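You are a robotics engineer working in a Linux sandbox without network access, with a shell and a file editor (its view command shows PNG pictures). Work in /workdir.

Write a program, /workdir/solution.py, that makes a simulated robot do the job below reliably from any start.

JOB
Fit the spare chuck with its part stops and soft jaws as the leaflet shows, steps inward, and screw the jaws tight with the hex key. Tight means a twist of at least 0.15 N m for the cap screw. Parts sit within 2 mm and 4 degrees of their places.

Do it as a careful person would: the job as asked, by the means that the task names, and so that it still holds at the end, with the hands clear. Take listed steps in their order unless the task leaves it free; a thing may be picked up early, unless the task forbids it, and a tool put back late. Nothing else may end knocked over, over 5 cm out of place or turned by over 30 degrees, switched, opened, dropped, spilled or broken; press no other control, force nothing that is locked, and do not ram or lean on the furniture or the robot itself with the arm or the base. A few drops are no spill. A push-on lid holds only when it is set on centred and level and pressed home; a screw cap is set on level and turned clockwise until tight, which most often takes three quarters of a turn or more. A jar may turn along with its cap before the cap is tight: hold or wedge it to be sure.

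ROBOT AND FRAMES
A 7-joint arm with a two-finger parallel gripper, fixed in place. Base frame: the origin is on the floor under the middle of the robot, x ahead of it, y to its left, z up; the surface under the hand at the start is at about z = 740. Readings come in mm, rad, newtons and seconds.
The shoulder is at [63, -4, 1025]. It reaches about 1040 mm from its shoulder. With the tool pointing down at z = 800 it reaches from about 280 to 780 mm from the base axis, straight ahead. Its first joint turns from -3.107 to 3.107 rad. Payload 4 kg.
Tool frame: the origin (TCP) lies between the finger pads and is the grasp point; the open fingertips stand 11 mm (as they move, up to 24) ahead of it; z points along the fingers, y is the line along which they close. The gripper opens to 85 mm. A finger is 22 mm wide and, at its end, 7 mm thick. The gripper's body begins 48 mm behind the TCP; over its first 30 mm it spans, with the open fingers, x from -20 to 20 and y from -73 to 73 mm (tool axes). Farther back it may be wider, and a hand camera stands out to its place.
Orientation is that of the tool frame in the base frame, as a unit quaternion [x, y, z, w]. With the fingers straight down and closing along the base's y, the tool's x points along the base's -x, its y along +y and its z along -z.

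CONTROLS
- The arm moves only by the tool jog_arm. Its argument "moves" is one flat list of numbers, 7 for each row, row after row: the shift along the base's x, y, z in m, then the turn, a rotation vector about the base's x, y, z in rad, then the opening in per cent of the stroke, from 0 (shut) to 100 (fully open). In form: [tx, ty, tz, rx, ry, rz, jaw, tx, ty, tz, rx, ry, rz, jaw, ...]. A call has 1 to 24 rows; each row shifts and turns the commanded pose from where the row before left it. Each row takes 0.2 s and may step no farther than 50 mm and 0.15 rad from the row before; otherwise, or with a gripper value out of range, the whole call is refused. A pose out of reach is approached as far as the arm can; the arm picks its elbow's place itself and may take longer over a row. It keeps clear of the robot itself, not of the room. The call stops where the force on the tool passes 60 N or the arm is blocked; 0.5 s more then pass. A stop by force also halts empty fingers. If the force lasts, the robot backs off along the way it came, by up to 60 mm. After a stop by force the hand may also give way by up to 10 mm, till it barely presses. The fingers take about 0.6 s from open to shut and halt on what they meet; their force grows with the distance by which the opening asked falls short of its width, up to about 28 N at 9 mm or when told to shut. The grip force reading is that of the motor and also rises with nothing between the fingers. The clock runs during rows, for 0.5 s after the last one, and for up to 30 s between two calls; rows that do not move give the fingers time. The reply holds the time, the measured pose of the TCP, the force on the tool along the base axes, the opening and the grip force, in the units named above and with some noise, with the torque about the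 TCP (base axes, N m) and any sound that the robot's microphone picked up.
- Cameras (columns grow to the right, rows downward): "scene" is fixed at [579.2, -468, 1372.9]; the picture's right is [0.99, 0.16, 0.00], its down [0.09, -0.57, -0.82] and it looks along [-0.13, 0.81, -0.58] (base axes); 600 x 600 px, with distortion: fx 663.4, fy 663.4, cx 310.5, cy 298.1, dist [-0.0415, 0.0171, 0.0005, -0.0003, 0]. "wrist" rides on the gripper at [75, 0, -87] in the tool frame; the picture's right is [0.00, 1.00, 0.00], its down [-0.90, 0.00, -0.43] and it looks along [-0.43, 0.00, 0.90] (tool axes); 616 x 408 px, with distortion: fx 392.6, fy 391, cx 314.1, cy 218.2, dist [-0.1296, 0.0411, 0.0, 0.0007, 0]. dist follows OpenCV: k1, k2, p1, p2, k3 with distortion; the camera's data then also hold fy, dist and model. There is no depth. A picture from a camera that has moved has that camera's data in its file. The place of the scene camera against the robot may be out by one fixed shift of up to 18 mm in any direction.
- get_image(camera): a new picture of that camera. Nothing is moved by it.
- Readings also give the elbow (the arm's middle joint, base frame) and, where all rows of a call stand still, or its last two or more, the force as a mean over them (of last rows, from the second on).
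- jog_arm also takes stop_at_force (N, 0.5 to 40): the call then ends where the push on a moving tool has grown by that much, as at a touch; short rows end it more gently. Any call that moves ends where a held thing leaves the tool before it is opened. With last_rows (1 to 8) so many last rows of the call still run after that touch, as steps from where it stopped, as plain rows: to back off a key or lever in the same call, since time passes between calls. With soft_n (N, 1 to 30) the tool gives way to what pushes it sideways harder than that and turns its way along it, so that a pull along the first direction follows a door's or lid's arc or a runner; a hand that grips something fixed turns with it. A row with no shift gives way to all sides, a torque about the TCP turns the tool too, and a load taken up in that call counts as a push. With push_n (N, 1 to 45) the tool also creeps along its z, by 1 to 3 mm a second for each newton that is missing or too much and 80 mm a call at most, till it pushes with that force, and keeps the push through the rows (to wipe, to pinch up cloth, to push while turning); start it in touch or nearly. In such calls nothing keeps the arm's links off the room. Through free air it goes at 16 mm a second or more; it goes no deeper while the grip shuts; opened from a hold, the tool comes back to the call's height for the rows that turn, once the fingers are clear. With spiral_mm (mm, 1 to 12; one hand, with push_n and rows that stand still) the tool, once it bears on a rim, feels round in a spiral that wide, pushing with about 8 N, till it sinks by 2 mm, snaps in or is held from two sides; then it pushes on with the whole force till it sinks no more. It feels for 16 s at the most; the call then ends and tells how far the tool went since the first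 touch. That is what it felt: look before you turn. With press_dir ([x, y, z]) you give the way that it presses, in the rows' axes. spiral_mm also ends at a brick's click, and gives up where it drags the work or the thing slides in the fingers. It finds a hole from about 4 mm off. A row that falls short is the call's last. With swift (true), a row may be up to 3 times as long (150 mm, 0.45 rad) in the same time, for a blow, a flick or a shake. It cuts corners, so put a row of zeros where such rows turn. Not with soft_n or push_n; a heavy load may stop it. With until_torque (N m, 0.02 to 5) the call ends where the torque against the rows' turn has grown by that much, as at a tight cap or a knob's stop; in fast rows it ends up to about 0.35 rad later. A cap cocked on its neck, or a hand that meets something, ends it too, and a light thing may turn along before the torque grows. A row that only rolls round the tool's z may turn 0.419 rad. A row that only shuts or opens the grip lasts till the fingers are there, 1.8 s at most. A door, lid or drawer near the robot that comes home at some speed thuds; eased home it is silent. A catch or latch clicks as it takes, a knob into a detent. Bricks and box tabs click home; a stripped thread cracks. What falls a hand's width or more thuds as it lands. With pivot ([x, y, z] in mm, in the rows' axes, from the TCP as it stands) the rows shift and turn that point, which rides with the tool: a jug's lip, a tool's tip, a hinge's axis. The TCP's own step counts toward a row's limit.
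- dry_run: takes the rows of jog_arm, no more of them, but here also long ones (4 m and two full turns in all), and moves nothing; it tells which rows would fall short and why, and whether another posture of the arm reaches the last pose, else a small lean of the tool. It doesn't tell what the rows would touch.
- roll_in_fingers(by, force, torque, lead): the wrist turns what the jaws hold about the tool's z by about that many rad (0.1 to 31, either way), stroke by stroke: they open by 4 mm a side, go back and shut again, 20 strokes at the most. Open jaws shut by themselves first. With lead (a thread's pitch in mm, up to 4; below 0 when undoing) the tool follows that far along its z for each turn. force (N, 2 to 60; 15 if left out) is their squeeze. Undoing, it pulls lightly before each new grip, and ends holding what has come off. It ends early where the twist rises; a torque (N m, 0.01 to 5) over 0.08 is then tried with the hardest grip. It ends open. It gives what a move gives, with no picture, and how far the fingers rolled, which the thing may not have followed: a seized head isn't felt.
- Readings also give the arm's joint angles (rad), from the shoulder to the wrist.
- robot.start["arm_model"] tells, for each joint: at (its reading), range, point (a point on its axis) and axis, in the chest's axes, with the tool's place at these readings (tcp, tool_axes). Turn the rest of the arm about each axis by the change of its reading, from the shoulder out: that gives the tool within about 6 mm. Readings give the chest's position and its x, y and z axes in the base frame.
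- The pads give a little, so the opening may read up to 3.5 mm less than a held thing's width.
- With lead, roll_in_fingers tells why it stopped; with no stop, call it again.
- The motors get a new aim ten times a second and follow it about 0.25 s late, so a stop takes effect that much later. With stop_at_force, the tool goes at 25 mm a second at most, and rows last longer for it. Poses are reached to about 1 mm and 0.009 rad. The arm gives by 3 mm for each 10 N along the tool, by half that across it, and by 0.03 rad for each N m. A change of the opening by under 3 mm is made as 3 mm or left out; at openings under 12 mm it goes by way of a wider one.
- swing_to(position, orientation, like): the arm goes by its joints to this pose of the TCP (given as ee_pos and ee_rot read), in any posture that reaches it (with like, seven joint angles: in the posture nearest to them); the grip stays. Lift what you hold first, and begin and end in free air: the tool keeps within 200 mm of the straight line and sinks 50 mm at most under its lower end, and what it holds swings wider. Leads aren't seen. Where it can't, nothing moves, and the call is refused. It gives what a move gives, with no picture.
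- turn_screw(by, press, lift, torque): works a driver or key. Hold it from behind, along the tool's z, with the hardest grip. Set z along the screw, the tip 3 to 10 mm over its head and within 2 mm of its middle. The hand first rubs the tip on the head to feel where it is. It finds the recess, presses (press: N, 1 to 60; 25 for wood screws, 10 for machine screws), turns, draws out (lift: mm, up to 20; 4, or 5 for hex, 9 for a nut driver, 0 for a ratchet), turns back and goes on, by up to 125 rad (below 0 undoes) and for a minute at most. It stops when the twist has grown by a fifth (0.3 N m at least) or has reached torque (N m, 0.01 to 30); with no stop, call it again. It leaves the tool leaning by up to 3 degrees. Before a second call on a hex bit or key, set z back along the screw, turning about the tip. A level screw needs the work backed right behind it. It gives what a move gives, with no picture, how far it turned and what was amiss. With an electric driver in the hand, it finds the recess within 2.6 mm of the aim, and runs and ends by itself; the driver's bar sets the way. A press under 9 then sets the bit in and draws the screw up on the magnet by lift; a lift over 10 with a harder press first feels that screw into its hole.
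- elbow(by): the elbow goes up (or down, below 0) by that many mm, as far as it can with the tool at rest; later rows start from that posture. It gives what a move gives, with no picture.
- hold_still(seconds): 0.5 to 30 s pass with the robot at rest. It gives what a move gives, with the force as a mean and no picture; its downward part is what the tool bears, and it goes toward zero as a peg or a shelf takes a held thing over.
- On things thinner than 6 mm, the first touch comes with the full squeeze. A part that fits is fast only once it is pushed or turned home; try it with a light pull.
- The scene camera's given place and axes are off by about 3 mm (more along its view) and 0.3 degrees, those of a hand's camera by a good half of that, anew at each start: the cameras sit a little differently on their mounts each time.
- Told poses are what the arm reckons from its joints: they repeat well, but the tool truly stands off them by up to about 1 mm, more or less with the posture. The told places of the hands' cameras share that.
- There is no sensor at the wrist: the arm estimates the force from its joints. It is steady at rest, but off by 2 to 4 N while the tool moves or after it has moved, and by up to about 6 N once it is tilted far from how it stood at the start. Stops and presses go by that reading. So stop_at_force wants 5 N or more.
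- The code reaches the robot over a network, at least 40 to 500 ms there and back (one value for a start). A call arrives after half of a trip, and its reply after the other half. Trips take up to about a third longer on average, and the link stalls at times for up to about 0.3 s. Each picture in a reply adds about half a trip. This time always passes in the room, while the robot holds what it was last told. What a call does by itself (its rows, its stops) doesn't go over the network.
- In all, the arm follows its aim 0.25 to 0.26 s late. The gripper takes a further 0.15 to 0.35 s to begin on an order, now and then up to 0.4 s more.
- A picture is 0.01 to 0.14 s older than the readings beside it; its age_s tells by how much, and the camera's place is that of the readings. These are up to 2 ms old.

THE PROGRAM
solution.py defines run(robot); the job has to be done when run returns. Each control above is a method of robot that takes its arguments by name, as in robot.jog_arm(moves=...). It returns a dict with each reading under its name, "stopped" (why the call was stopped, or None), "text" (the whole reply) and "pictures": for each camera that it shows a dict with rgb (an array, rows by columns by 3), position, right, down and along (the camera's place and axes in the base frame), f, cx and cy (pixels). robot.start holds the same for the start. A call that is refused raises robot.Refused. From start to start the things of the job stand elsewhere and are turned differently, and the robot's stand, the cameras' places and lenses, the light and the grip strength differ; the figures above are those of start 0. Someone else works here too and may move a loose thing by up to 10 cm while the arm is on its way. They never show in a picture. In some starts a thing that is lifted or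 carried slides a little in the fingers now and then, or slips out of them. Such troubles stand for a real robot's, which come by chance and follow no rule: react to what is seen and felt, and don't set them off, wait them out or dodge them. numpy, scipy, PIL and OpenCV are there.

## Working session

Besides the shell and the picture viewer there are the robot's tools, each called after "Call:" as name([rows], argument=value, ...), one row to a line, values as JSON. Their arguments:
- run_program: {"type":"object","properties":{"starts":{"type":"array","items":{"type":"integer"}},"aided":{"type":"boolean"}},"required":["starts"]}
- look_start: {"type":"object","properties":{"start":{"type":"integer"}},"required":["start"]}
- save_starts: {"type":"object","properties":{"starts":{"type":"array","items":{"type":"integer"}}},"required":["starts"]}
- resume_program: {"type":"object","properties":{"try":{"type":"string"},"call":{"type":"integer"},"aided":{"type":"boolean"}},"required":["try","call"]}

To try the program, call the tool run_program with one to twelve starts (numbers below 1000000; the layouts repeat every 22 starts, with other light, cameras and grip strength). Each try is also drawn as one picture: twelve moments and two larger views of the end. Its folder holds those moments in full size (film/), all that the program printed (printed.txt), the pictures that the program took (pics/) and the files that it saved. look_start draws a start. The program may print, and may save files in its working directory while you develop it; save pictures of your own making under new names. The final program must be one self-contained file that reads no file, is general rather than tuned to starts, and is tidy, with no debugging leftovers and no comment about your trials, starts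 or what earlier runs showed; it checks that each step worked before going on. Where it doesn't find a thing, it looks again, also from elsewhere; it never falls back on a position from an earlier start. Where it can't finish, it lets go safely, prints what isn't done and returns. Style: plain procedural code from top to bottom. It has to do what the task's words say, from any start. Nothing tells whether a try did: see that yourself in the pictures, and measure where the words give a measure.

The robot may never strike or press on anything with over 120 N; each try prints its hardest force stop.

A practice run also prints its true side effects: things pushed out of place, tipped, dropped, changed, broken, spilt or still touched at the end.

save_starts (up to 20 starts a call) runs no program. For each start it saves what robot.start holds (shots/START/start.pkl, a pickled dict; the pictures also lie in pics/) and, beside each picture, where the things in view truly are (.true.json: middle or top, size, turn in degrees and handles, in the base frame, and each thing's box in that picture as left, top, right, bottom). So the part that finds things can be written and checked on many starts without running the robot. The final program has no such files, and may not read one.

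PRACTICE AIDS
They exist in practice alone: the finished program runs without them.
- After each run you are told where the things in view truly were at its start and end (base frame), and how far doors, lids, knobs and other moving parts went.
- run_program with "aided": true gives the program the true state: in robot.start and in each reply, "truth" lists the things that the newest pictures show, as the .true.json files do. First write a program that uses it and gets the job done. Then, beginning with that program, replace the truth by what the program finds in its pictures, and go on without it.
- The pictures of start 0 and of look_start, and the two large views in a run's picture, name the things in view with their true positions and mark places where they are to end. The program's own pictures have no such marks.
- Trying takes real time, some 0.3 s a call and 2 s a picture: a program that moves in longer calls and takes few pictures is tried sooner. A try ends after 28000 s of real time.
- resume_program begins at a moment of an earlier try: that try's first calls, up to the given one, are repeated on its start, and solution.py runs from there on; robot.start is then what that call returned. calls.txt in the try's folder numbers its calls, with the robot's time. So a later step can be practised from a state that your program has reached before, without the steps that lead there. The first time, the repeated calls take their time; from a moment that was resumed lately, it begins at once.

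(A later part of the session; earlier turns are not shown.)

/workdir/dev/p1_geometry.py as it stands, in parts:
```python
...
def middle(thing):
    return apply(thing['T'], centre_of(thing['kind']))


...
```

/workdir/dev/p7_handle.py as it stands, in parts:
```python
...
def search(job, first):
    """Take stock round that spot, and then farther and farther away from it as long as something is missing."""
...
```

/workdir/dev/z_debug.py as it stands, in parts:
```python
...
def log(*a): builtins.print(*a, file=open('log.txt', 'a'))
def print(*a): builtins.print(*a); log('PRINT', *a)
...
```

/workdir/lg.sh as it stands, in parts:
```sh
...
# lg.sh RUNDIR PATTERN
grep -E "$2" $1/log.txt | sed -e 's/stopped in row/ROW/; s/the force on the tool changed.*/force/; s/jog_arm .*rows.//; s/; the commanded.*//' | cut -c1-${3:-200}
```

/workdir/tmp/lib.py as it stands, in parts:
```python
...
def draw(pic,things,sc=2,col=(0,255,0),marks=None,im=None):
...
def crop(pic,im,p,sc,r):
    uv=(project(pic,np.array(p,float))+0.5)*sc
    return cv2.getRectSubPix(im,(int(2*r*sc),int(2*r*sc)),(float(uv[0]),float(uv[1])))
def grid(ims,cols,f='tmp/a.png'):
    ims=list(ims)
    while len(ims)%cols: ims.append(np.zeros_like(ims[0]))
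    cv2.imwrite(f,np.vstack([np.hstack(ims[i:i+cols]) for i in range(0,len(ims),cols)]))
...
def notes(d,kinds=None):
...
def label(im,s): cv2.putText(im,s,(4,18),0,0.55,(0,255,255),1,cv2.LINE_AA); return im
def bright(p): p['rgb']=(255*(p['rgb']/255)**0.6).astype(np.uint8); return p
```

```bash
cd /workdir; ls runs | tail -12; grep -E "MOVE|LIFT|PUT DOWN|PRINT|guess|examined|gone|sunk|  grip|seen|found" runs/028_start54/log.txt | cut -c1-190 | awk '/MOVE jaw/{f=1} f' | head -70
```

```text
027_start8
027_start9
028_start46
028_start47
028_start49
028_start50
028_start54
028_start55
028_start56
028_start58
028_start59
028_start60
MOVE jaw   r693 cost 0.4 w26 hc0 | take c0.3 lean 0 open 40 span 694 | put c0.1 lean 0 open 40 span 649 -> chuck
  seen [0.04 0.76 0.  ] 1.0 jaw mid [279.9  657.65 754.67] yaw -37.5 tilt 0.0 score 0.93 TRUE [280.0, 658.0, 755.0] yaw -37.0 tilt 0 z [740.0, 770.0]
  seen [ 0.21 -0.31 -0.  ] 1.0 jaw mid [280.11 657.34 754.67] yaw -37.5 tilt 0.0 score 0.76 TRUE [280.0, 658.0, 755.0] yaw -37.0 tilt 0 z [740.0, 770.0]
  grip 4 [-0.47 -0.01 -0.8 ] -0.2 tip [-0.37 -0.38  0.81] [0.05 0.52] 0.59
  sunk 0 [0.66 1.04 0.57]
MOVE jaw   r805 cost 3.4 w56 hc2.0 | take c0.4 lean 30 open 70 span 671 | put c1.0 lean 30 open 70 span 445 -> chuck
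  seen [-0.23 -0.04 -0.  ] 1.0 jaw mid [160.4  798.55 754.67] yaw 24.3 tilt 0.0 score 0.99 TRUE [160.0, 799.0, 755.0] yaw 24.0 tilt 0 z [740.0, 770.0]
  seen [-0.01  0.22 -0.  ] 1.0 jaw mid [160.39 798.77 754.67] yaw 24.4 tilt 0.0 score 0.98 TRUE [160.0, 799.0, 755.0] yaw 24.0 tilt 0 z [740.0, 770.0]
  grip 4 [0.39 0.04 0.43] -0.0 tip [ 0.38  0.08 -0.43] [0.36 0.54] 0.78
  sunk 0 [ 0.08 -0.02 -0.08]
MOVE jaw   r810 cost 3.7 w56 hc2.0 | take c0.4 lean 30 open 70 span 665 | put c1.3 lean 30 open 70 span 422 -> chuck
  seen [-0.56 -0.46  0.  ] 1.0 jaw mid [308.59 770.5  754.67] yaw 139.3 tilt 0.0 score 0.86 TRUE [309.0, 772.0, 755.0] yaw 138.0 tilt 0 z [740.0, 770.0]
  seen [-0.54 -0.63 -0.  ] 1.0 jaw mid [308.05 769.87 754.67] yaw 140.6 tilt 0.0 score 0.64 TRUE [309.0, 772.0, 755.0] yaw 138.0 tilt 0 z [740.0, 770.0]
  grip 4 [-0.01 -0.16 -0.36] -0.1 tip [ 0.17 -0.01  0.36] [0.43 0.77] 0.39
  sunk 0 [-0.1   0.13  3.55]
  grip 36 [ 0.01 -0.15 -0.24] 0.1 tip [ 0.13 -0.07  0.24] [0.43 0.77] 0.41
  sunk 1 [0.92 0.61 4.04]
  sunk 2 [-0.05  1.7   3.98]
  sunk 3 [-1.15 -2.21  2.16]
  sunk 4 [1.48 0.66 3.92]
  grip 36 [-0.14  0.03  0.37] 0.4 tip [-0.03  0.05 -0.37] [0.5  0.78] 0.41
  sunk 5 [-0.28  1.44  3.49]
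  sunk 6 [-1.23  1.25  3.53]
  sunk 7 [-0.44 -0.49  3.35]
  sunk 8 [0.7  0.29 3.4 ]
  grip 36 [ 0.05  0.03 -0.1 ] 0.8 tip [-0.15 -0.21  0.09] [0.46 0.78] 0.41
  sunk 9 [2.5  2.   4.68]
  grip 4 [-0.15  0.1  -0.08] -1.5 tip [0.05 0.51 0.09] [0.45 0.79] 0.35
  sunk 0 [-0.59  0.31  3.64]
  grip 36 [ 0.01 -0.18  0.35] 1.1 tip [ 0.05 -0.3  -0.35] [0.52 0.78] 0.39
  sunk 1 [0.79 1.17 3.29]
  sunk 2 [-0.37  2.6   3.21]
  sunk 3 [-0.89 -1.41  2.41]
  sunk 4 [0.85 1.6  3.45]
  grip 36 [-0.11 -0.13  0.43] 0.7 tip [ 0.06 -0.07 -0.43] [0.5  0.78] 0.44
  sunk 5 [-0.56  1.81  2.95]
  sunk 6 [-0.76  1.41  2.85]
  sunk 7 [-0.94 -1.21  2.17]
  sunk 8 [ 0.3  -0.5   2.89]
  grip 36 [ 0.05  0.   -0.47] -0.2 tip [-0.02  0.01  0.47] [0.36 0.79] 0.43
  sunk 9 [2.36 0.8  4.07]
PRINT trouble: the jaw does not go in
PUT DOWN jaw   r575 cost 0.5 w56.0 hc0 | take c0.5 lean 32 open 70.0 span 636 | put c0.5 lean 32 open 70.0 span 636 -> table
  grip 4 [-0.21  0.07  0.08] 0.6 tip [-0.02 -0.08 -0.08] [0.52 0.79] 0.43
  sunk 0 [0.02 0.53 0.18]
MOVE jaw   r468 cost 0.1 w26 hc0 | take c0.0 lean 0 open 40 span 472 | put c0.1 lean 0 open 40 span 586 -> chuck
  seen [ 0.07 -0.13 -0.  ] 1.0 jaw mid [186.12 450.84 754.67] yaw -0.3 tilt 0.0 score 0.92 TRUE [186.0, 451.0, 755.0] yaw 0.0 tilt 0 z [740.0, 770.0]
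  seen [ 0.39  0.08 -0.  ] 1.0 jaw mid [186.51 450.92 754.67] yaw -0.0 tilt 0.0 score 0.66 TRUE [186.0, 451.0, 755.0] yaw 0.0 tilt 0 z [740.0, 770.0]
  grip 4 [-0.2  -0.04  1.41] 0.3 tip [-0.1   0.06 -1.4 ] [0.47 0.66] 0.7
  sunk 0 [-1.21  0.15  0.34]
MOVE screw r412 cost 4.0 w13 hc0.7 | take c0.0 lean 5 open 27 span 429 | put c3.2 lean 90 open 27 span 451 -> chuck
  seen [ 0.09  0.05 -0.  ] 1.0 screw mid [269.82 375.25 745.14] yaw 26.1 tilt 85.0 score 0.83 TRUE [269.0, 375.0, 745.0] yaw -155.0 tilt 84 z [737.0, 754.0]
  seen [-0.04 -0.05 -0.  ] 1.0 screw mid [269.8  375.15 745.14] yaw 25.9 tilt 85.0 score 0.75 TRUE [269.0, 375.0, 745.0] yaw -155.0 tilt 84 z [737.0, 754.0]
  grip 4 [-0.17  0.32  0.96] 0.6 tip [ 0.33  0.34 -0.96] [0.43 0.75] 0.71
  sunk 0 [ 0.06  0.23 -1.17]
MOVE screw r623 cost 4.5 w13 hc2 | take c0.1 lean 10 open 27 span 620 | put c2.5 lean 75 open 27 span 626 -> chuck
  seen [ 0.38  0.1  -0.  ] 1.0 screw mid [508.42 429.12 745.14] yaw -52.3 tilt 85.0 score 0.91 TRUE [508.0, 430.0, 745.0] yaw 57.0 tilt 85 z [735.0, 755.0]
  seen [-0.18  0.09  0.  ] 1.0 screw mid [508.26 429.22 745.14] yaw -52.2 tilt 85.0 score 0.86 TRUE [508.0, 430.0, 745.0] yaw 57.0 tilt 85 z [735.0, 755.0]
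  grip 1 [-0.37 -0.43  0.9 ] -0.6 tip [ 0.63 -0.64 -0.9 ] [0.32 0.8 ] 0.92
  sunk 0 [ 0.43  0.32 -1.34]
MOVE screw r514 cost 9.7 w44 hc5 | take c1.8 lean 3 open 58 span 505 | put c0.5 lean 15 open 58 span 423 -> table
  seen [ 0.11 -0.16 -0.  ] 1.0 screw mid [390.03 374.2  745.14] yaw -179.3 tilt 85.0 score 0.63 TRUE [390.0, 374.0, 745.0] yaw -70.0 tilt 85 z [735.0, 755.0]
  seen [-0.17  0.18 -0.  ] 1.0 screw mid [389.86 374.34 745.14] yaw -179.2 tilt 85.0 score 0.64 TRUE [390.0, 374.0, 745.0] yaw -70.0 tilt 85 z [735.0, 755.0]
PRINT trouble: the fingers met something
MOVE screw r513 cost 9.6 w7.4 hc5.5 | take c1.6 lean 5 open 21.4 span 526 | put c0.0 lean 5 open 21.4 span 493 -> table
  seen [ 0.1  -0.31 -0.  ] 1.0 screw mid [389.78 373.6  745.14] yaw -179.8 tilt 85.0 score 0.66 TRUE [390.0, 374.0, 745.0] yaw -70.0 tilt 85 z [735.0, 755.0]
  seen [-0.1  -0.11 -0.  ] 1.0 screw mid [389.68 373.52 745.14] yaw -179.9 tilt 85.0 score 0.63 TRUE [390.0, 374.0, 745.0] yaw -70.0 tilt 85 z [735.0, 755.0]
PRINT trouble: the screw slipped
  guess screw mid [389.94 366.54 744.56] yaw -70.4 tilt 81.8 score 1.03 TRUE [390.0, 367.0, 745.0] yaw -83.0 tilt 85 z [735.0, 755.0]
  examined screw mid [389.88 366.66 745.48] yaw -83.4 tilt 84.0 score 0.94 TRUE [390.0, 367.0, 745.0] yaw -83.0 tilt 85 z [735.0, 755.0] False
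```

```bash
cd /workdir; head -c 0 /dev/null; grep -E "^(stop|jaw|screw|key)" runs/028_start54/log.txt | cut -c1-150 | head -14; cat > tmp/t62.py <<'EOF'
exec(open('/workdir/tmp/lib.py').read())
ims=[]
d='runs/028_start54'
for i,(what,pics,job,more) in enumerate(notes(d,['take','grip'])):
    part=more.get('part') or job['held']
    if (part['kind']=='jaw' and (what=='take' and abs(middle(part)[1]-771)<5 or what=='grip' and len(ims) in (2,3))) or (part['kind']=='screw' and what=='take' and abs(middle(part)[0]-390)<3 and len(ims)<8):
        p=pics[0]
        ims.append(label(crop(p,draw(bright(p),[part],2),middle(part),2,100),f"{i} {what}"))
grid(ims[:8],4)
EOF
OMP_NUM_THREADS=1 python tmp/t62.py
```

```text
screw block mid [473.74 260.88 752.67] yaw 135.1 tilt 0.0 score 0.99 TRUE [474.0, 262.0, 753.0] yaw -45.0 tilt 0 z [740.0, 766.0] False
stop block mid [120.27 614.59 750.67] yaw 135.0 tilt 0.0 score 0.98 TRUE [120.0, 615.0, 751.0] yaw -45.0 tilt 0 z [740.0, 762.0] False
key block mid [546.29 319.64 762.67] yaw 75.5 tilt 0.0 score 0.93 TRUE [546.0, 320.0, 763.0] yaw -14.0 tilt 0 z [740.0, 786.0] False
jaw mid [279.54 657.48 754.67] yaw -38.1 tilt 0.0 score 0.94 TRUE [280.0, 658.0, 755.0] yaw -37.0 tilt 0 z [740.0, 770.0] False
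jaw mid [160.63 798.6  754.67] yaw 23.9 tilt 0.0 score 0.93 TRUE [160.0, 799.0, 755.0] yaw 24.0 tilt 0 z [740.0, 770.0] False
key mid [546.47 319.63 793.17] yaw 165.5 tilt 0.1 score 0.91 TRUE [546.0, 320.0, 793.0] yaw -14.0 tilt 0 z [746.0, 841.0] True
jaw mid [309.14 770.96 754.67] yaw 138.3 tilt 0.0 score 0.89 TRUE [309.0, 772.0, 755.0] yaw 138.0 tilt 0 z [740.0, 770.0] False
stop mid [166.03 709.99 760.17] yaw -0.2 tilt 0.0 score 1.00 TRUE [166.0, 710.0, 760.0] yaw 68.0 tilt 0 z [740.0, 781.0] False
stop mid [238.99 422.8  760.17] yaw -1.6 tilt 0.0 score 0.99 TRUE [239.0, 423.0, 760.0] yaw -60.0 tilt 0 z [740.0, 781.0] False
screw mid [508.32 428.98 745.14] yaw -52.2 tilt 85.0 score 0.97 TRUE [508.0, 430.0, 745.0] yaw 57.0 tilt 85 z [735.0, 755.0] False
screw mid [269.48 374.96 745.14] yaw 25.9 tilt 85.0 score 0.93 TRUE [269.0, 375.0, 745.0] yaw -155.0 tilt 84 z [737.0, 754.0] False
stop mid [231.57 544.55 747.57] yaw -33.4 tilt 90.0 score 0.92 TRUE [231.0, 545.0, 748.0] yaw -135.0 tilt 90 z [737.0, 759.0] False
screw mid [389.87 374.01 745.14] yaw -179.7 tilt 85.0 score 0.79 TRUE [390.0, 374.0, 745.0] yaw -70.0 tilt 85 z [735.0, 755.0] False
```

View /workdir/tmp/a.png

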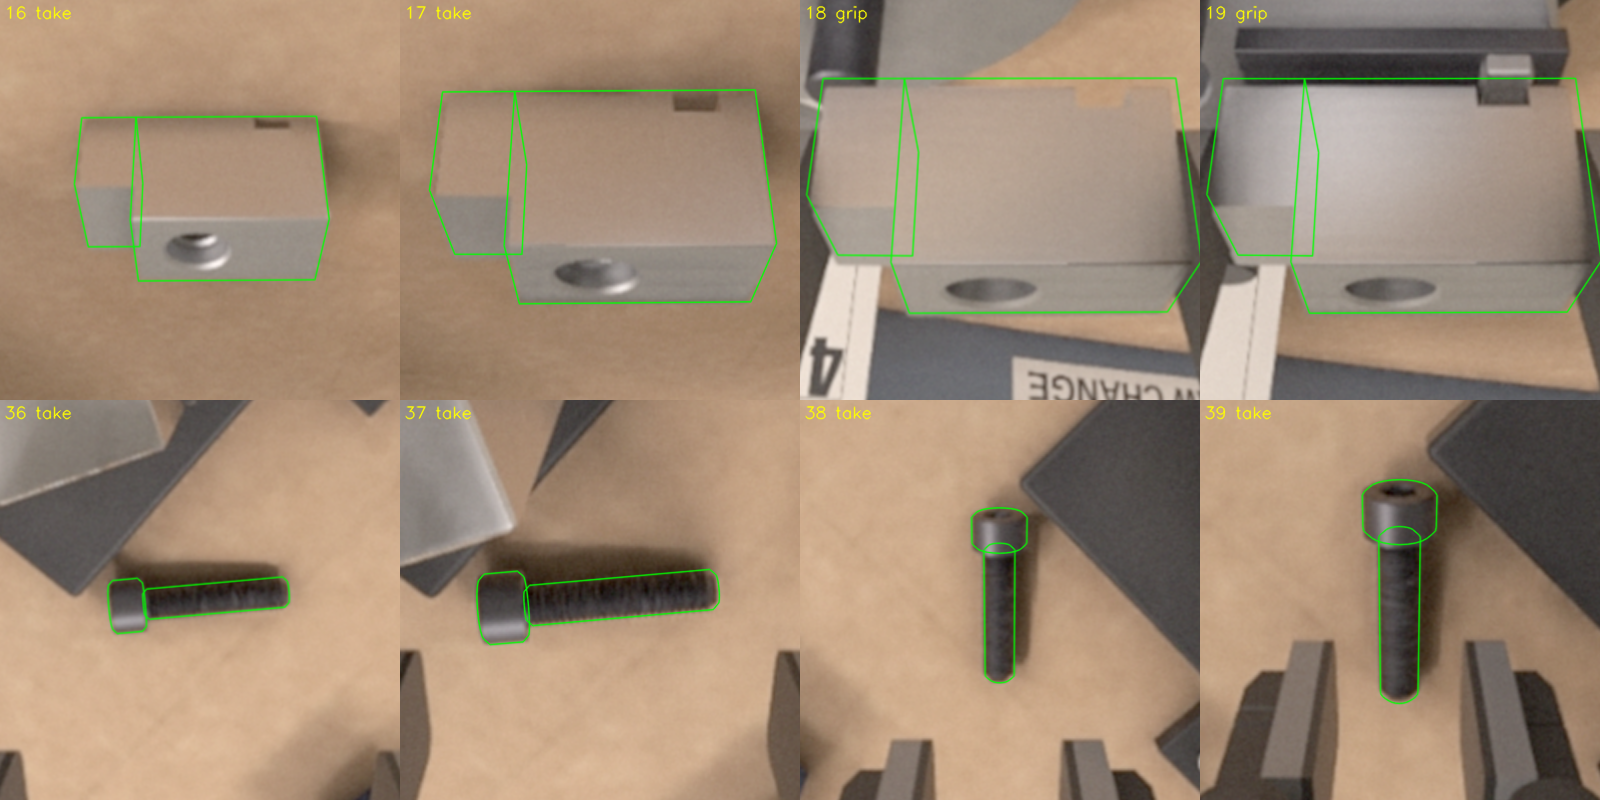

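```bash
cd /workdir; for d in runs/028_start54 runs/028_start56; do echo == $d; grep -B7 "fingers met" $d/log.txt | sed -e 's/; the commanded.*//' | cut -c1-260; done; echo; grep -B16 "ran off" runs/028_start59/log.txt | cut -c1-240
```

```text
== runs/028_start54
#424 t791.0 swing_to {'position': [393.1, 366.05, 834.57]} -> [392.9, 366.0, 834.3] w58.0 F[0.1, 0.1, 0.1] T[0.04, 0.0, 0.05] q[0.78, 0.69, -0.04, 1.59, -0.0, 0.89, 0.69] 
#426 picture 71
  seen [ 0.11 -0.16 -0.  ] 1.0 screw mid [390.03 374.2  745.14] yaw -179.3 tilt 85.0 score 0.63 TRUE [390.0, 374.0, 745.0] yaw -70.0 tilt 85 z [735.0, 755.0]
#427 t795.7 jog_arm {'moves': '12 rows', 'stop_at_force': 7.0} -> [390.6, 365.9, 782.7] w58.0 F[-0.2, 1.0, 2.3] T[-0.12, 0.0, -0.01] q[0.8, 0.77, -0.02, 1.64, -0.02, 0.76, 0.7] 
#429 picture 72
  seen [-0.17  0.18 -0.  ] 1.0 screw mid [389.86 374.34 745.14] yaw -179.2 tilt 85.0 score 0.64 TRUE [390.0, 374.0, 745.0] yaw -70.0 tilt 85 z [735.0, 755.0]
#430 t799.6 jog_arm {'moves': '8 rows', 'stop_at_force': 7.0} -> [390.2, 365.7, 769.7] w58.0 F[0.3, 0.0, 2.1] T[-0.03, 0.0, -0.1] q[0.8, 0.8, -0.02, 1.64, -0.02, 0.74, 0.71] {'stopped': "stopped in row 8: the force on the tool changed by as much as was asked
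PRINT trouble: the fingers met something
--
#482 t948.9 swing_to {'position': [389.18, 364.2, 836.35]} -> [388.9, 364.4, 836.2] w20.8 F[0.0, 0.3, 0.4] T[0.17, -0.02, -0.08] q[0.78, 0.7, 0.0, 1.57, -0.1, 0.94, -0.57] 
#484 picture 86
  seen [0.51 0.07 0.  ] 1.0 screw mid [390.4  366.73 745.48] yaw -83.4 tilt 84.0 score 0.67 TRUE [390.0, 367.0, 745.0] yaw -83.0 tilt 85 z [735.0, 755.0]
#485 t953.6 jog_arm {'moves': '12 rows', 'stop_at_force': 7.0} -> [383.7, 365.3, 784.3] w20.8 F[0.0, 0.2, 1.3] T[-0.1, -0.06, 0.02] q[0.79, 0.78, -0.0, 1.62, -0.11, 0.81, -0.57] 
#487 picture 87
  seen [ 0.08 -0.    0.  ] 1.0 screw mid [390.47 366.76 745.48] yaw -83.5 tilt 84.0 score 0.67 TRUE [390.0, 367.0, 745.0] yaw -83.0 tilt 85 z [735.0, 755.0]
#488 t957.0 jog_arm {'moves': '7 rows', 'stop_at_force': 7.0} -> [383.3, 364.4, 775.9] w20.8 F[-0.9, -2.9, -0.5] T[0.19, -0.12, -0.07] q[0.78, 0.79, -0.01, 1.63, -0.12, 0.78, -0.56] {'stopped': "stopped in row 6: the force on the tool changed by as much as was
PRINT trouble: the fingers met something
== runs/028_start56
#399 t863.6 swing_to {'position': [436.67, -276.55, 835.77]} -> [436.6, -276.9, 835.9] w15.6 F[-0.1, -1.4, 1.3] T[0.23, -0.12, 0.11] q[-0.58, 0.69, -0.04, 1.61, 0.18, 0.97, -2.45] 
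#401 picture 86
  seen [-0.06  0.05  0.  ] 1.0 screw mid [ 427.61 -278.78  745.62] yaw 14.7 tilt 85.0 score 0.95 TRUE [427.0, -279.0, 745.0] yaw 124.0 tilt 85 z [735.0, 755.0]
#402 t868.5 jog_arm {'moves': '12 rows', 'stop_at_force': 7.0} -> [427.5, -278.4, 784.4] w15.6 F[-0.8, -0.8, 1.6] T[0.04, -0.09, 0.18] q[-0.57, 0.77, -0.01, 1.67, 0.18, 0.83, -2.45] 
#404 picture 87
  seen [-0.11  0.02  0.  ] 1.0 screw mid [ 427.52 -278.81  745.62] yaw 14.6 tilt 85.0 score 0.94 TRUE [427.0, -279.0, 745.0] yaw 124.0 tilt 85 z [735.0, 755.0]
#405 t872.0 jog_arm {'moves': '8 rows', 'stop_at_force': 7.0} -> [427.5, -278.5, 777.4] w15.6 F[-1.4, -0.7, 0.9] T[0.17, -0.32, 0.09] q[-0.57, 0.77, -0.0, 1.68, 0.18, 0.8, -2.45] {'stopped': "stopped in row 5: the force on the tool changed by as much as was as
PRINT trouble: the fingers met something

#1005 t1601.0 jog_arm {'moves': '15 rows'} -> [337.1, 578.5, 945.7] w69.5 F[-1.2, -0.4, 2.0] T[0.03, -0.13, 0.14] q[1.54, 1.29, 1.87, 0.88, -1.52, 1.93, -3.06] 
#1006 t1601.8 jog_arm {'moves': '16 rows'} -> [336.6, 578.0, 945.8] w69.5 F[-1.1, -0.1, 1.1] T[0.07, -0.03, 0.15] q[1.55, 1.27, 1.83, 0.89, -1.48, 1.91, -3.05] 
#1007 t1602.6 jog_arm {'moves': '16 rows'} -> [335.8, 578.4, 945.5] w69.5 F[-0.6, 0.2, 1.6] T[0.04, -0.03, 0.2] q[1.55, 1.27, 1.83, 0.89, -1.48, 1.91, -3.06] 
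#1008 t1603.3 jog_arm {'moves': '17 rows', 'stop_at_force': 7.0} -> [335.2, 577.8, 944.7] w69.5 F[-1.0, 0.3, 0.7] T[-0.02, -0.02, 0.2] q[1.55, 1.28, 1.83, 0.89, -1.48, 1.91, -3.05] 
  peck 6 25.4
#1009 t1604.3 jog_arm {'moves': '2 rows'} -> [335.1, 577.8, 947.2] w69.5 F[-1.4, 0.1, 0.6] T[-0.03, -0.08, 0.23] q[1.55, 1.29, 1.88, 0.89, -1.53, 1.94, -3.05] 
#1010 t1605.1 jog_arm {'moves': '16 rows'} -> [335.0, 577.8, 947.6] w69.5 F[-1.4, 0.2, 0.8] T[-0.06, -0.07, 0.23] q[1.55, 1.29, 1.88, 0.89, -1.53, 1.94, -3.05] 
#1011 t1605.8 jog_arm {'moves': '17 rows'} -> [333.5, 577.8, 947.3] w69.5 F[-0.8, -0.4, 1.4] T[0.13, -0.04, 0.3] q[1.55, 1.31, 1.94, 0.89, -1.57, 1.96, -3.06] 
#1012 t1606.6 jog_arm {'moves': '17 rows'} -> [332.6, 577.2, 947.3] w69.5 F[-1.4, 0.0, 1.9] T[0.05, -0.1, 0.29] q[1.55, 1.31, 1.94, 0.89, -1.57, 1.96, -3.06] 
#1013 t1607.4 jog_arm {'moves': '18 rows', 'stop_at_force': 7.0} -> [332.7, 577.1, 947.1] w69.5 F[-1.3, -0.1, 1.7] T[0.06, -0.08, 0.29] q[1.55, 1.31, 1.94, 0.89, -1.57, 1.96, -3.06] 
  peck 7 27.8
#1014 t1608.2 jog_arm {'moves': '24 rows', 'push_n': 10, 'until_torque': 0.4} -> [331.5, 577.1, 945.8] w69.5 F[-1.1, -0.1, 1.6] T[0.14, -0.07, 0.22] q[1.55, 1.31, 1.94, 0.9, -1.57, 1.96, -3.06] 
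#1015 t1608.9 jog_arm {'moves': '13 rows', 'push_n': 10, 'until_torque': 0.4} -> [331.5, 577.1, 946.0] w69.5 F[-1.1, -0.1, 1.6] T[0.14, -0.08, 0.23] q[1.55, 1.31, 1.94, 0.9, -1.57, 1.96, -3.06] 
#1017 picture 113
   TRUE stroke [([345.0, 584.0, 825.0], 2.0, 0, [804.0, 847.0]), ([331.0, 576.0, 922.0], 129.0, 1, [873.0, 970.0])] diff 53.0 tip [332.19 575.03 872.62]
  off [ -8.98 -13.52  26.7 ] None
PRINT trouble: the key ran off the screw
```

```bash
cd /workdir; n=$(grep -n "ran off" runs/028_start59/log.txt | cut -d: -f1); sed -n "$((n-75)),$((n-38))p" runs/028_start59/log.txt | sed -e 's/; the commanded.*//; s/T\[[^]]*\]//' | cut -c1-250; cat > tmp/t63.py <<'EOF'
exec(open('/workdir/tmp/lib.py').read())
ims=[]
for d,x in (('runs/028_start54',390),('runs/028_start56',427.5)):
  n=0
  for i,(what,pics,job,more) in enumerate(notes(d,['take'])):
    part=more.get('part')
    if (part['kind']=='screw' and abs(middle(part)[0]-x)<3 and n<4):
        p=pics[0]; n+=1
        if n%2: ims.append(label(draw(bright(p),[part,job['chuck']],1),f"{i} {what}"))
grid(ims[:4],2)
EOF
OMP_NUM_THREADS=1 python tmp/t63.py
```

```text
#956 t1557.0 jog_arm {'moves': '2 rows'} -> [346.0, 585.5, 913.9] w69.5 F[-2.2, 0.5, 0.1]  q[1.36, 0.98, 0.75, 0.85, -0.63, 1.47, -2.37] 
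#957 t1557.9 jog_arm {'moves': '2 rows'} -> [346.1, 585.5, 913.9] w69.5 F[-2.6, 0.2, 0.1]  q[1.37, 0.98, 0.76, 0.85, -0.64, 1.47, -2.42] 
#958 t1558.9 jog_arm {'moves': '2 rows'} -> [346.2, 585.6, 913.9] w69.5 F[-3.4, -0.4, 0.3]  q[1.37, 0.99, 0.77, 0.85, -0.64, 1.47, -2.46] 
#959 t1559.9 jog_arm {'moves': '2 rows'} -> [346.3, 585.6, 913.9] w69.5 F[-2.7, 0.3, 0.9]  q[1.37, 0.99, 0.78, 0.85, -0.65, 1.47, -2.51] 
#960 t1560.8 jog_arm {'moves': '2 rows'} -> [346.6, 585.5, 913.7] w69.5 F[-1.5, 0.3, 0.8]  q[1.38, 0.99, 0.78, 0.85, -0.65, 1.47, -2.56] 
#961 t1561.8 jog_arm {'moves': '2 rows'} -> [346.6, 585.6, 913.7] w69.5 F[-1.6, -0.8, 1.6]  q[1.38, 0.99, 0.79, 0.85, -0.66, 1.48, -2.61] 
#962 t1562.8 jog_arm {'moves': '2 rows'} -> [346.7, 585.6, 913.7] w69.5 F[-2.4, -0.1, 1.8]  q[1.38, 0.99, 0.8, 0.85, -0.66, 1.48, -2.66] 
#963 t1563.8 jog_arm {'moves': '2 rows'} -> [347.0, 585.7, 913.7] w69.5 F[-3.0, -1.2, 1.0]  q[1.38, 1.0, 0.81, 0.84, -0.67, 1.48, -2.7] 
#964 t1564.7 jog_arm {'moves': '2 rows'} -> [347.1, 585.7, 913.7] w69.5 F[-3.5, -1.6, 0.9]  q[1.38, 1.0, 0.82, 0.84, -0.68, 1.49, -2.76] 
#965 t1565.7 jog_arm {'moves': '2 rows'} -> [347.2, 585.6, 913.8] w69.5 F[-2.6, -2.3, 0.5]  q[1.39, 1.0, 0.82, 0.84, -0.68, 1.48, -2.8] 
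#966 t1566.7 jog_arm {'moves': '2 rows'} -> [347.2, 585.6, 913.8] w69.5 F[-2.4, -1.4, 0.6]  q[1.39, 1.0, 0.83, 0.84, -0.69, 1.48, -2.85] 
#967 t1567.6 jog_arm {'moves': '2 rows'} -> [347.3, 585.6, 913.8] w69.5 F[-2.0, -2.0, -0.1]  q[1.39, 1.0, 0.84, 0.84, -0.69, 1.49, -2.9] 
#968 t1568.6 jog_arm {'moves': '2 rows'} -> [347.4, 585.5, 913.8] w69.5 F[-1.6, -1.6, 0.0]  q[1.4, 1.0, 0.85, 0.85, -0.7, 1.49, -2.95] 
#969 t1569.6 jog_arm {'moves': '2 rows'} -> [347.5, 585.6, 913.8] w69.5 F[-2.7, -1.1, -0.5]  q[1.39, 1.0, 0.83, 0.84, -0.69, 1.48, -2.88] 
  twists [0.47, 0.33, 0.33, 0.39, 0.41, 0.33, 0.33, 0.36, 0.32, 0.25, 0.35, 0.3, 0.25, 0.21, 0.12] 0.19
#970 t1571.3 jog_arm {'moves': '6 rows'} -> [347.9, 585.8, 933.6] w69.5 F[-0.7, 1.3, 0.8]  q[1.38, 0.98, 0.83, 0.81, -0.68, 1.52, -2.9] 
#971 t1573.4 jog_arm {'moves': '13 rows'} -> [347.2, 586.2, 932.6] w69.5 F[1.3, -1.0, 1.9]  q[1.5, 1.24, 1.67, 0.82, -1.4, 1.84, -3.06] 
#972 t1574.3 jog_arm {'moves': '2 rows'} -> [348.7, 583.4, 933.4] w69.5 F[0.4, -1.0, 1.7]  q[1.5, 1.3, 1.83, 0.82, -1.53, 1.92, -3.06] 
#973 t1575.1 jog_arm {'moves': '9 rows'} -> [348.5, 583.4, 933.1] w69.5 F[0.5, -1.2, 1.8]  q[1.5, 1.3, 1.83, 0.82, -1.53, 1.92, -3.06] 
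#975 picture 112
  grip 1 [-0.32  0.15  0.14] 0.1 tip [-0.06  0.37 -0.15] [0.87 0.81] 0.81
    key mid [347.24 581.59 907.32] yaw 130.9 tilt 0.9 score 0.96 TRUE [347.0, 583.0, 909.0] yaw 131.0 tilt 1 z [861.0, 957.0]
  anchor chuck [-0.06 -0.57 -0.16] 0.78 0.71
  axes [346.21 583.21 845.92] [0. 0. 1.] grip [ 4.22 -0.35 73.29] [-0.03  0.   -1.  ]
#976 t1577.1 jog_arm {'moves': '9 rows'} -> [348.5, 583.3, 933.3] w69.5 F[1.2, -1.0, 1.4]  q[1.5, 1.31, 1.86, 0.82, -1.56, 1.93, -3.06] 
#977 t1577.8 jog_arm {'moves': '9 rows'} -> [347.9, 582.8, 933.0] w69.5 F[1.5, -1.2, 1.0]  q[1.5, 1.31, 1.86, 0.82, -1.55, 1.93, -3.06] 
#978 t1578.6 jog_arm {'moves': '11 rows', 'stop_at_force': 7.0} -> [347.8, 582.9, 932.8] w69.5 F[1.4, -1.2, 1.0]  q[1.5, 1.31, 1.86, 0.83, -1.55, 1.93, -3.06] 
  peck 0 13.5
#979 t1579.6 jog_arm {'moves': '2 rows'} -> [347.1, 582.0, 935.7] w69.5 F[1.2, -0.9, 0.8]  q[1.5, 1.29, 1.82, 0.83, -1.51, 1.91, -3.06] 
#980 t1580.3 jog_arm {'moves': '9 rows'} -> [347.3, 581.8, 935.7] w69.5 F[1.3, -0.7, 0.6]  q[1.5, 1.29, 1.82, 0.83, -1.51, 1.92, -3.06] 
#981 t1581.1 jog_arm {'moves': '10 rows'} -> [346.3, 582.8, 935.8] w69.5 F[0.5, -0.5, 1.1]  q[1.51, 1.27, 1.79, 0.83, -1.48, 1.9, -3.07] 
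#982 t1581.9 jog_arm {'moves': '10 rows'} -> [346.4, 582.3, 934.5] w69.5 F[0.6, -0.3, 0.8]  q[1.51, 1.28, 1.78, 0.83, -1.48, 1.9, -3.07] 
#983 t1582.6 jog_arm {'moves': '12 rows', 'stop_at_force': 7.0} -> [346.4, 582.1, 934.5] w69.5 F[0.3, 0.5, 0.7]  q[1.51, 1.3, 1.84, 0.83, -1.52, 1.92, -3.06] 
  peck 1 15.2
#984 t1583.6 jog_arm {'moves': '2 rows'} -> [345.4, 581.3, 937.3] w69.5 F[0.9, 1.2, -0.5]  q[1.51, 1.29, 1.84, 0.83, -1.52, 1.92, -3.06] 
#985 t1584.4 jog_arm {'moves': '10 rows'} -> [345.5, 581.3, 937.1] w69.5 F[0.9, 1.1, -0.5]  q[1.51, 1.29, 1.84, 0.83, -1.52, 1.92, -3.06] 
#986 t1585.1 jog_arm {'moves': '11 rows'} -> [345.3, 581.4, 937.5] w69.5 F[0.8, 1.3, -0.5]  q[1.51, 1.28, 1.81, 0.83, -1.49, 1.91, -3.06] 
#987 t1586.2 jog_arm {'moves': '11 rows'} -> [344.1, 581.3, 937.2] w69.5 F[-0.3, 1.1, 0.0]  q[1.52, 1.28, 1.81, 0.85, -1.49, 1.9, -3.06] 
```

View /workdir/tmp/a.png

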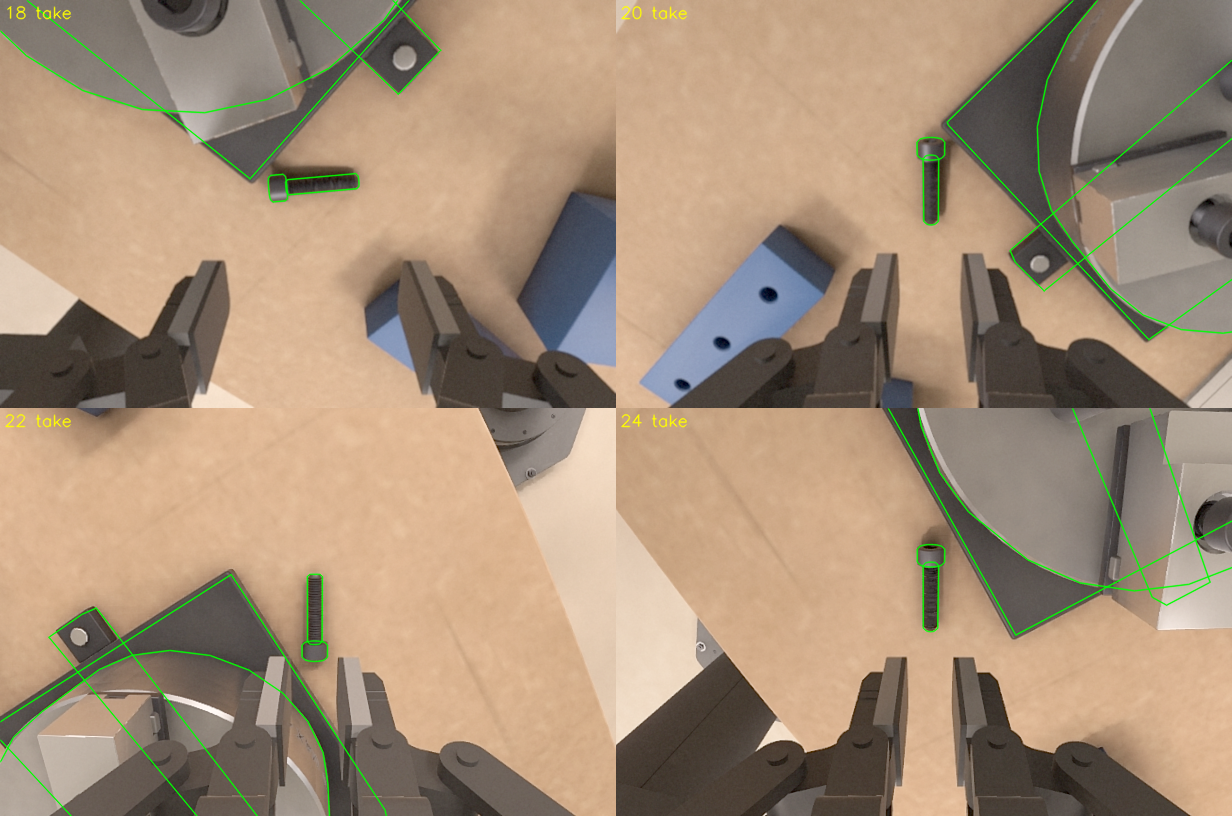

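```bash
cd /workdir; cat > tmp/t64.py <<'EOF'
import re,glob,numpy as np
for d in sorted(glob.glob('runs/02[78]_start*')):
    Q=[];tw=[];pk=[]
    for l in open(d+'/log.txt'):
        if 'push_n' in l: Q.append(eval(re.search(r' q(\[.*?\])',l).group(1)))
        if 'twists' in l: tw.append(len(eval(re.search(r'(\[.*?\])',l).group(1))))
        if 'peck' in l: pk.append(int(l.split()[1]))
    Q=np.array(Q); print(d[5:],'q3',Q[:,2].min(),Q[:,2].max(),'q7',Q[:,6].min(),Q[:,6].max(),'q6',Q[:,5].min(),'pulls',tw,'pecks',np.bincount(pk))
EOF
python tmp/t64.py; grep -h twists runs/028_start{46,47,59}/log.txt
```

```text
027_start0 q3 -1.03 1.05 q7 -2.6 1.25 q6 1.16 pulls [4, 15, 15, 6, 9] pecks [27 15 15 15 14 12 12 12]
027_start1 q3 -0.34 1.13 q7 -2.58 0.33 q6 1.18 pulls [10, 9, 7] pecks [26 13 12 12 12 12 11 11]
027_start13 q3 -0.75 1.0 q7 -2.58 0.89 q6 1.22 pulls [13, 7, 7] pecks [25 10 10 10 10 10 10 10]
027_start39 q3 -0.56 1.08 q7 -2.61 -0.71 q6 1.13 pulls [6, 7, 7] pecks [26 19 19 18 18 18 17 17]
027_start4 q3 -0.88 1.1 q7 -2.66 0.99 q6 1.08 pulls [3, 5, 10] pecks [26 16 16 16 16 15 13 13]
027_start7 q3 -0.65 1.07 q7 -2.65 -0.54 q6 1.07 pulls [15, 9, 6, 6] pecks [27 22 21 20 20 20 20 20]
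027_start8 q3 -0.74 1.08 q7 -2.69 -0.44 q6 0.96 pulls [3, 2, 6] pecks [25 12 12 12 12 12 12 12]
027_start9 q3 -1.5 1.15 q7 -2.75 1.45 q6 0.91 pulls [6, 4, 8] pecks [27 16 16 16 16 15 14 14]
028_start46 q3 -0.87 1.13 q7 -2.56 0.05 q6 1.0 pulls [6, 9, 5] pecks [27 21 21 19 19 19 18 17]
028_start47 q3 -0.74 1.11 q7 -2.66 -0.54 q6 1.02 pulls [5, 3, 10] pecks [27 21 21 21 20 20 19 19]
028_start49 q3 -0.69 1.04 q7 -2.61 -0.41 q6 1.12 pulls [7, 10, 6] pecks [27 20 20 20 20 20 20 20]
028_start50 q3 -0.58 1.04 q7 -2.61 -0.06 q6 1.18 pulls [7, 8, 5] pecks [27 20 19 18 18 18 18 18]
028_start54 q3 -0.72 0.98 q7 -2.6 0.2 q6 1.06 pulls [12, 8, 6] pecks [27 16 16 16 16 15 14 14]
028_start55 q3 -0.44 1.0 q7 -2.61 -0.63 q6 1.24 pulls [7, 7, 9] pecks [24  9  9  9  9  8  8  8]
028_start56 q3 -0.86 1.14 q7 -2.57 1.21 q6 1.13 pulls [7, 7, 7] pecks [28 26 26 25 24 23 23 22]
028_start58 q3 -0.48 1.03 q7 -2.59 -0.05 q6 1.18 pulls [6, 11, 8] pecks [24  8  8  7  7  7  7  7]
028_start59 q3 -0.61 1.94 q7 -3.06 1.01 q6 1.26 pulls [6, 12, 15, 4] pecks [30 26 26 26 26 26 26 25]
028_start60 q3 -0.99 1.04 q7 -2.61 0.95 q6 1.19 pulls [8, 7, 8] pecks [27 15 15 15 15 15 14 14]
  twists [-0.03, 0.47, 0.49, 0.39, 0.52, 0.71] -0.08
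  twists [-0.07, 0.22, 0.39, 0.28, 0.37, 0.29, 0.35, 0.39, 0.74] -0.13
  twists [0.13, 0.48, 0.59, 0.78, 0.87] -0.12
  twists [0.02, 0.52, 0.59, 0.68, 0.73] 0.11
  twists [0.09, 0.19, 0.86] -0.03
  twists [0.03, 0.03, 0.41, 0.33, 0.5, 0.52, 0.62, 0.68, 0.72, 0.76] -0.03
  twists [0.28, 0.88, 0.96, 0.92, 0.94, 1.01] 0.38
  twists [0.43, 0.69, 0.72, 0.72, 0.79, 0.86, 0.92, 0.89, 0.91, 1.03, 0.98, 1.21] 0.28
  twists [0.47, 0.33, 0.33, 0.39, 0.41, 0.33, 0.33, 0.36, 0.32, 0.25, 0.35, 0.3, 0.25, 0.21, 0.12] 0.19
  twists [0.27, 0.89, 0.95, 0.98] 0.25
```

```bash
cd /workdir; grep -E "peck|TRUE stroke|  off|twists" runs/028_start47/log.txt | sed -e 's/stopped in row/ROW/' | cut -c1-170 | awk '/peck/{printf "%s ", $3; next} {print}' | sed -e 's/TRUE stroke//; s/ tip.*//' | paste - - | cut -c1-230 | head -30
```

```text
-0.1 -0.1 -0.3 -0.4 -0.3 -0.3 -0.2 -0.2     [([397.0, 468.0, 825.0], 102.0, 0, [804.0, 847.0]), ([398.0, 467.0, 894.0], 176.0, 1, [846.0, 942.0])] diff 46.0	  off [-0.57  0.11 -1.13] None
-1.6 -0.5 -1.5 -0.6 -1.5 -0.6 -0.5 -0.5     [([397.0, 468.0, 824.0], -131.0, 0, [803.0, 846.0]), ([398.0, 468.0, 893.0], 175.0, 1, [845.0, 941.0])] diff 54.0	  off [-0.42 -0.61 -1.48] None
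-1.3 -1.1 -1.4 -1.6 -1.3 -5.3     [([397.0, 468.0, 823.0], -32.0, 0, [802.0, 845.0]), ([397.0, 468.0, 887.0], 175.0, 0, [840.0, 935.0])] diff 33.0	  off [-0.11 -0.04 -6.06] None
-1.1 -1.5 -0.6 -1.1 -1.0 -1.4 -1.5 -1.6     [([397.0, 468.0, 823.0], 88.0, 0, [801.0, 844.0]), ([397.0, 468.0, 887.0], 175.0, 0, [839.0, 934.0])] diff 33.0	  off [-0.06 -0.05 -6.07] None
-1.6 -1.4 -1.4 -1.0 -1.2 -1.3 -1.1 -1.2     [([397.0, 468.0, 822.0], -150.0, 0, [800.0, 843.0]), ([398.0, 468.0, 886.0], 175.0, 1, [838.0, 934.0])] diff 35.0	  off [-0.46  0.53 -6.14] None
-1.5 -1.5 -1.2 -1.3 -1.1 -1.4 -1.5 -1.7     [([397.0, 468.0, 821.0], -32.0, 0, [799.0, 842.0]), ([397.0, 468.0, 885.0], 175.0, 0, [837.0, 933.0])] diff 33.0	  off [-0.23 -0.21 -6.16] None
-5.1     [([397.0, 468.0, 820.0], 29.0, 0, [798.0, 841.0]), ([397.0, 468.0, 884.0], 175.0, 0, [836.0, 931.0])] diff 34.0	  off [-0.01 -0.11 -6.24] None
-5.3     [([397.0, 468.0, 819.0], 89.0, 0, [797.0, 840.0]), ([397.0, 468.0, 883.0], 175.0, 0, [835.0, 930.0])] diff 34.0	  off [ 0.19 -0.41 -6.39] None
-2.8 -1.4 -1.7 -0.7 -1.1 -1.4 -0.7 -1.5     [([397.0, 468.0, 818.0], -47.0, 0, [797.0, 840.0]), ([397.0, 468.0, 883.0], -81.0, 0, [835.0, 930.0])] diff 34.0	  off [ 0.76 -0.09 -6.02] ROW 23: the torque grew by the amount asked; th
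  twists [0.02, 0.52, 0.59, 0.68, 0.73] 0.11	-1.5 -1.4 -1.6 -1.3 -1.4 -1.7 -2.1 -1.4     [([310.0, 445.0, 825.0], -76.0, 0, [804.0, 847.0]), ([310.0, 445.0, 893.0], -178.0, 0, [845.0, 940.0])] diff 42.0
  off [-0.1  -0.29 -2.45] None	-1.1 -1.2 -1.0 -0.3 -0.9 -0.9 -1.7 -1.3     [([310.0, 445.0, 824.0], 36.0, 0, [803.0, 846.0]), ([310.0, 445.0, 888.0], -178.0, 0, [841.0, 936.0])] diff 34.0
  off [-0.29 -0.12 -5.9 ] None	-1.9 -1.3 -1.5 -1.2 -1.4 -1.5 -1.7 -1.5     [([310.0, 445.0, 823.0], 155.0, 0, [802.0, 845.0]), ([310.0, 445.0, 887.0], -178.0, 0, [840.0, 935.0])] diff 33.0
  off [-0.16 -0.58 -6.1 ] None	-1.9 -1.7 -0.8 -0.5 -0.7 -1.0 -0.6 -1.0     [([310.0, 445.0, 823.0], -84.0, 0, [801.0, 844.0]), ([311.0, 445.0, 887.0], -178.0, 0, [839.0, 934.0])] diff 34.0
  off [-0.59 -0.37 -6.29] None	-1.8 -1.4 -1.1 -1.1 -1.0 -1.4 -1.2 -1.8     [([310.0, 445.0, 822.0], 33.0, 0, [800.0, 843.0]), ([310.0, 445.0, 886.0], -179.0, 0, [838.0, 933.0])] diff 32.0
  off [-0.12 -0.24 -6.14] None	-0.9 -1.2 -1.1 -1.0 -1.2 -0.3 -0.6 -0.7     [([310.0, 445.0, 821.0], 157.0, 0, [799.0, 842.0]), ([310.0, 445.0, 885.0], -178.0, 0, [837.0, 933.0])] diff 35.0
  off [-0.06 -0.04 -6.25] None	-1.8 -1.8 -1.5 -1.5 -1.6 -1.6 -1.5 -1.7     [([310.0, 445.0, 820.0], -87.0, 0, [799.0, 842.0]), ([310.0, 445.0, 884.0], -178.0, 0, [837.0, 932.0])] diff 31.0
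  off [-0.36 -0.15 -6.53] None	-5.4     [([310.0, 445.0, 819.0], -26.0, 0, [798.0, 841.0]), ([310.0, 445.0, 883.0], -178.0, 0, [836.0, 931.0])] diff 32.0
  off [ 0.12  0.02 -6.74] None	-5.1     [([310.0, 445.0, 818.0], 129.0, 0, [797.0, 840.0]), ([310.0, 445.0, 883.0], -85.0, 0, [835.0, 930.0])] diff 34.0
  off [ 0.36 -0.47 -5.95] ROW 3: the torque grew by the amount asked; the commanded pose is now the measured one	  twists [0.09, 0.19, 0.86] -0.03
-1.3 -1.3 -2.1 -5.1     [([374.0, 381.0, 825.0], 25.0, 0, [803.0, 846.0]), ([374.0, 381.0, 889.0], 171.0, 0, [841.0, 937.0])] diff 34.0	  off [ 0.21 -0.06 -6.11] None
-5.2     [([374.0, 381.0, 824.0], 85.0, 0, [802.0, 845.0]), ([374.0, 381.0, 888.0], 171.0, 0, [840.0, 936.0])] diff 34.0	  off [ 0.07 -0.5  -6.15] None
-1.6 -1.5 -1.4 -1.2 -1.3 -1.2 -1.4 -1.6     [([374.0, 381.0, 823.0], -154.0, 0, [802.0, 845.0]), ([374.0, 381.0, 887.0], 171.0, 0, [840.0, 935.0])] diff 35.0	  off [ 0.2  -0.05 -6.25] None
-1.2 -1.1 -0.8 -0.9 -0.7 -1.0 -0.3 -0.9     [([374.0, 381.0, 822.0], -34.0, 0, [801.0, 844.0]), ([374.0, 381.0, 886.0], 171.0, 0, [839.0, 934.0])] diff 35.0	  off [ 0.14 -0.77 -6.34] None
-5.1     [([374.0, 381.0, 821.0], 25.0, 0, [800.0, 843.0]), ([374.0, 381.0, 885.0], 171.0, 0, [838.0, 933.0])] diff 34.0	  off [ 0.54 -0.32 -6.2 ] None
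-0.9 -1.0 -1.1 -1.1 -1.1 -0.9 -1.1 -0.9     [([374.0, 381.0, 820.0], 147.0, 0, [799.0, 842.0]), ([374.0, 382.0, 889.0], 172.0, 2, [841.0, 937.0])] diff 35.0	  off [ 0.04 -0.53 -2.03] None
-1.6 -1.7 -1.5 -1.4 -0.9 -1.0 -1.6 -1.6     [([374.0, 381.0, 820.0], -94.0, 0, [798.0, 841.0]), ([374.0, 381.0, 884.0], 171.0, 0, [836.0, 931.0])] diff 35.0	  off [-0.04 -0.32 -6.34] None
-1.4 -1.5 -1.7 -1.4 -1.5 -1.6 -1.5 -1.7     [([374.0, 381.0, 819.0], 26.0, 0, [797.0, 840.0]), ([374.0, 381.0, 883.0], 171.0, 0, [835.0, 931.0])] diff 35.0	  off [-0.49 -0.14 -6.1 ] None
-2.6 -1.8 -1.9 -1.9 -1.8 -1.8 -1.4 -1.5     [([374.0, 381.0, 818.0], -77.0, 0, [797.0, 840.0]), ([374.0, 381.0, 883.0], -50.0, 0, [835.0, 930.0])] diff 33.0	  off [ 0.71 -0.85 -6.22] ROW 18: the torque grew by the amount asked; th
  twists [0.03, 0.03, 0.41, 0.33, 0.5, 0.52, 0.62, 0.68, 0.72, 0.76] -0.03	
```

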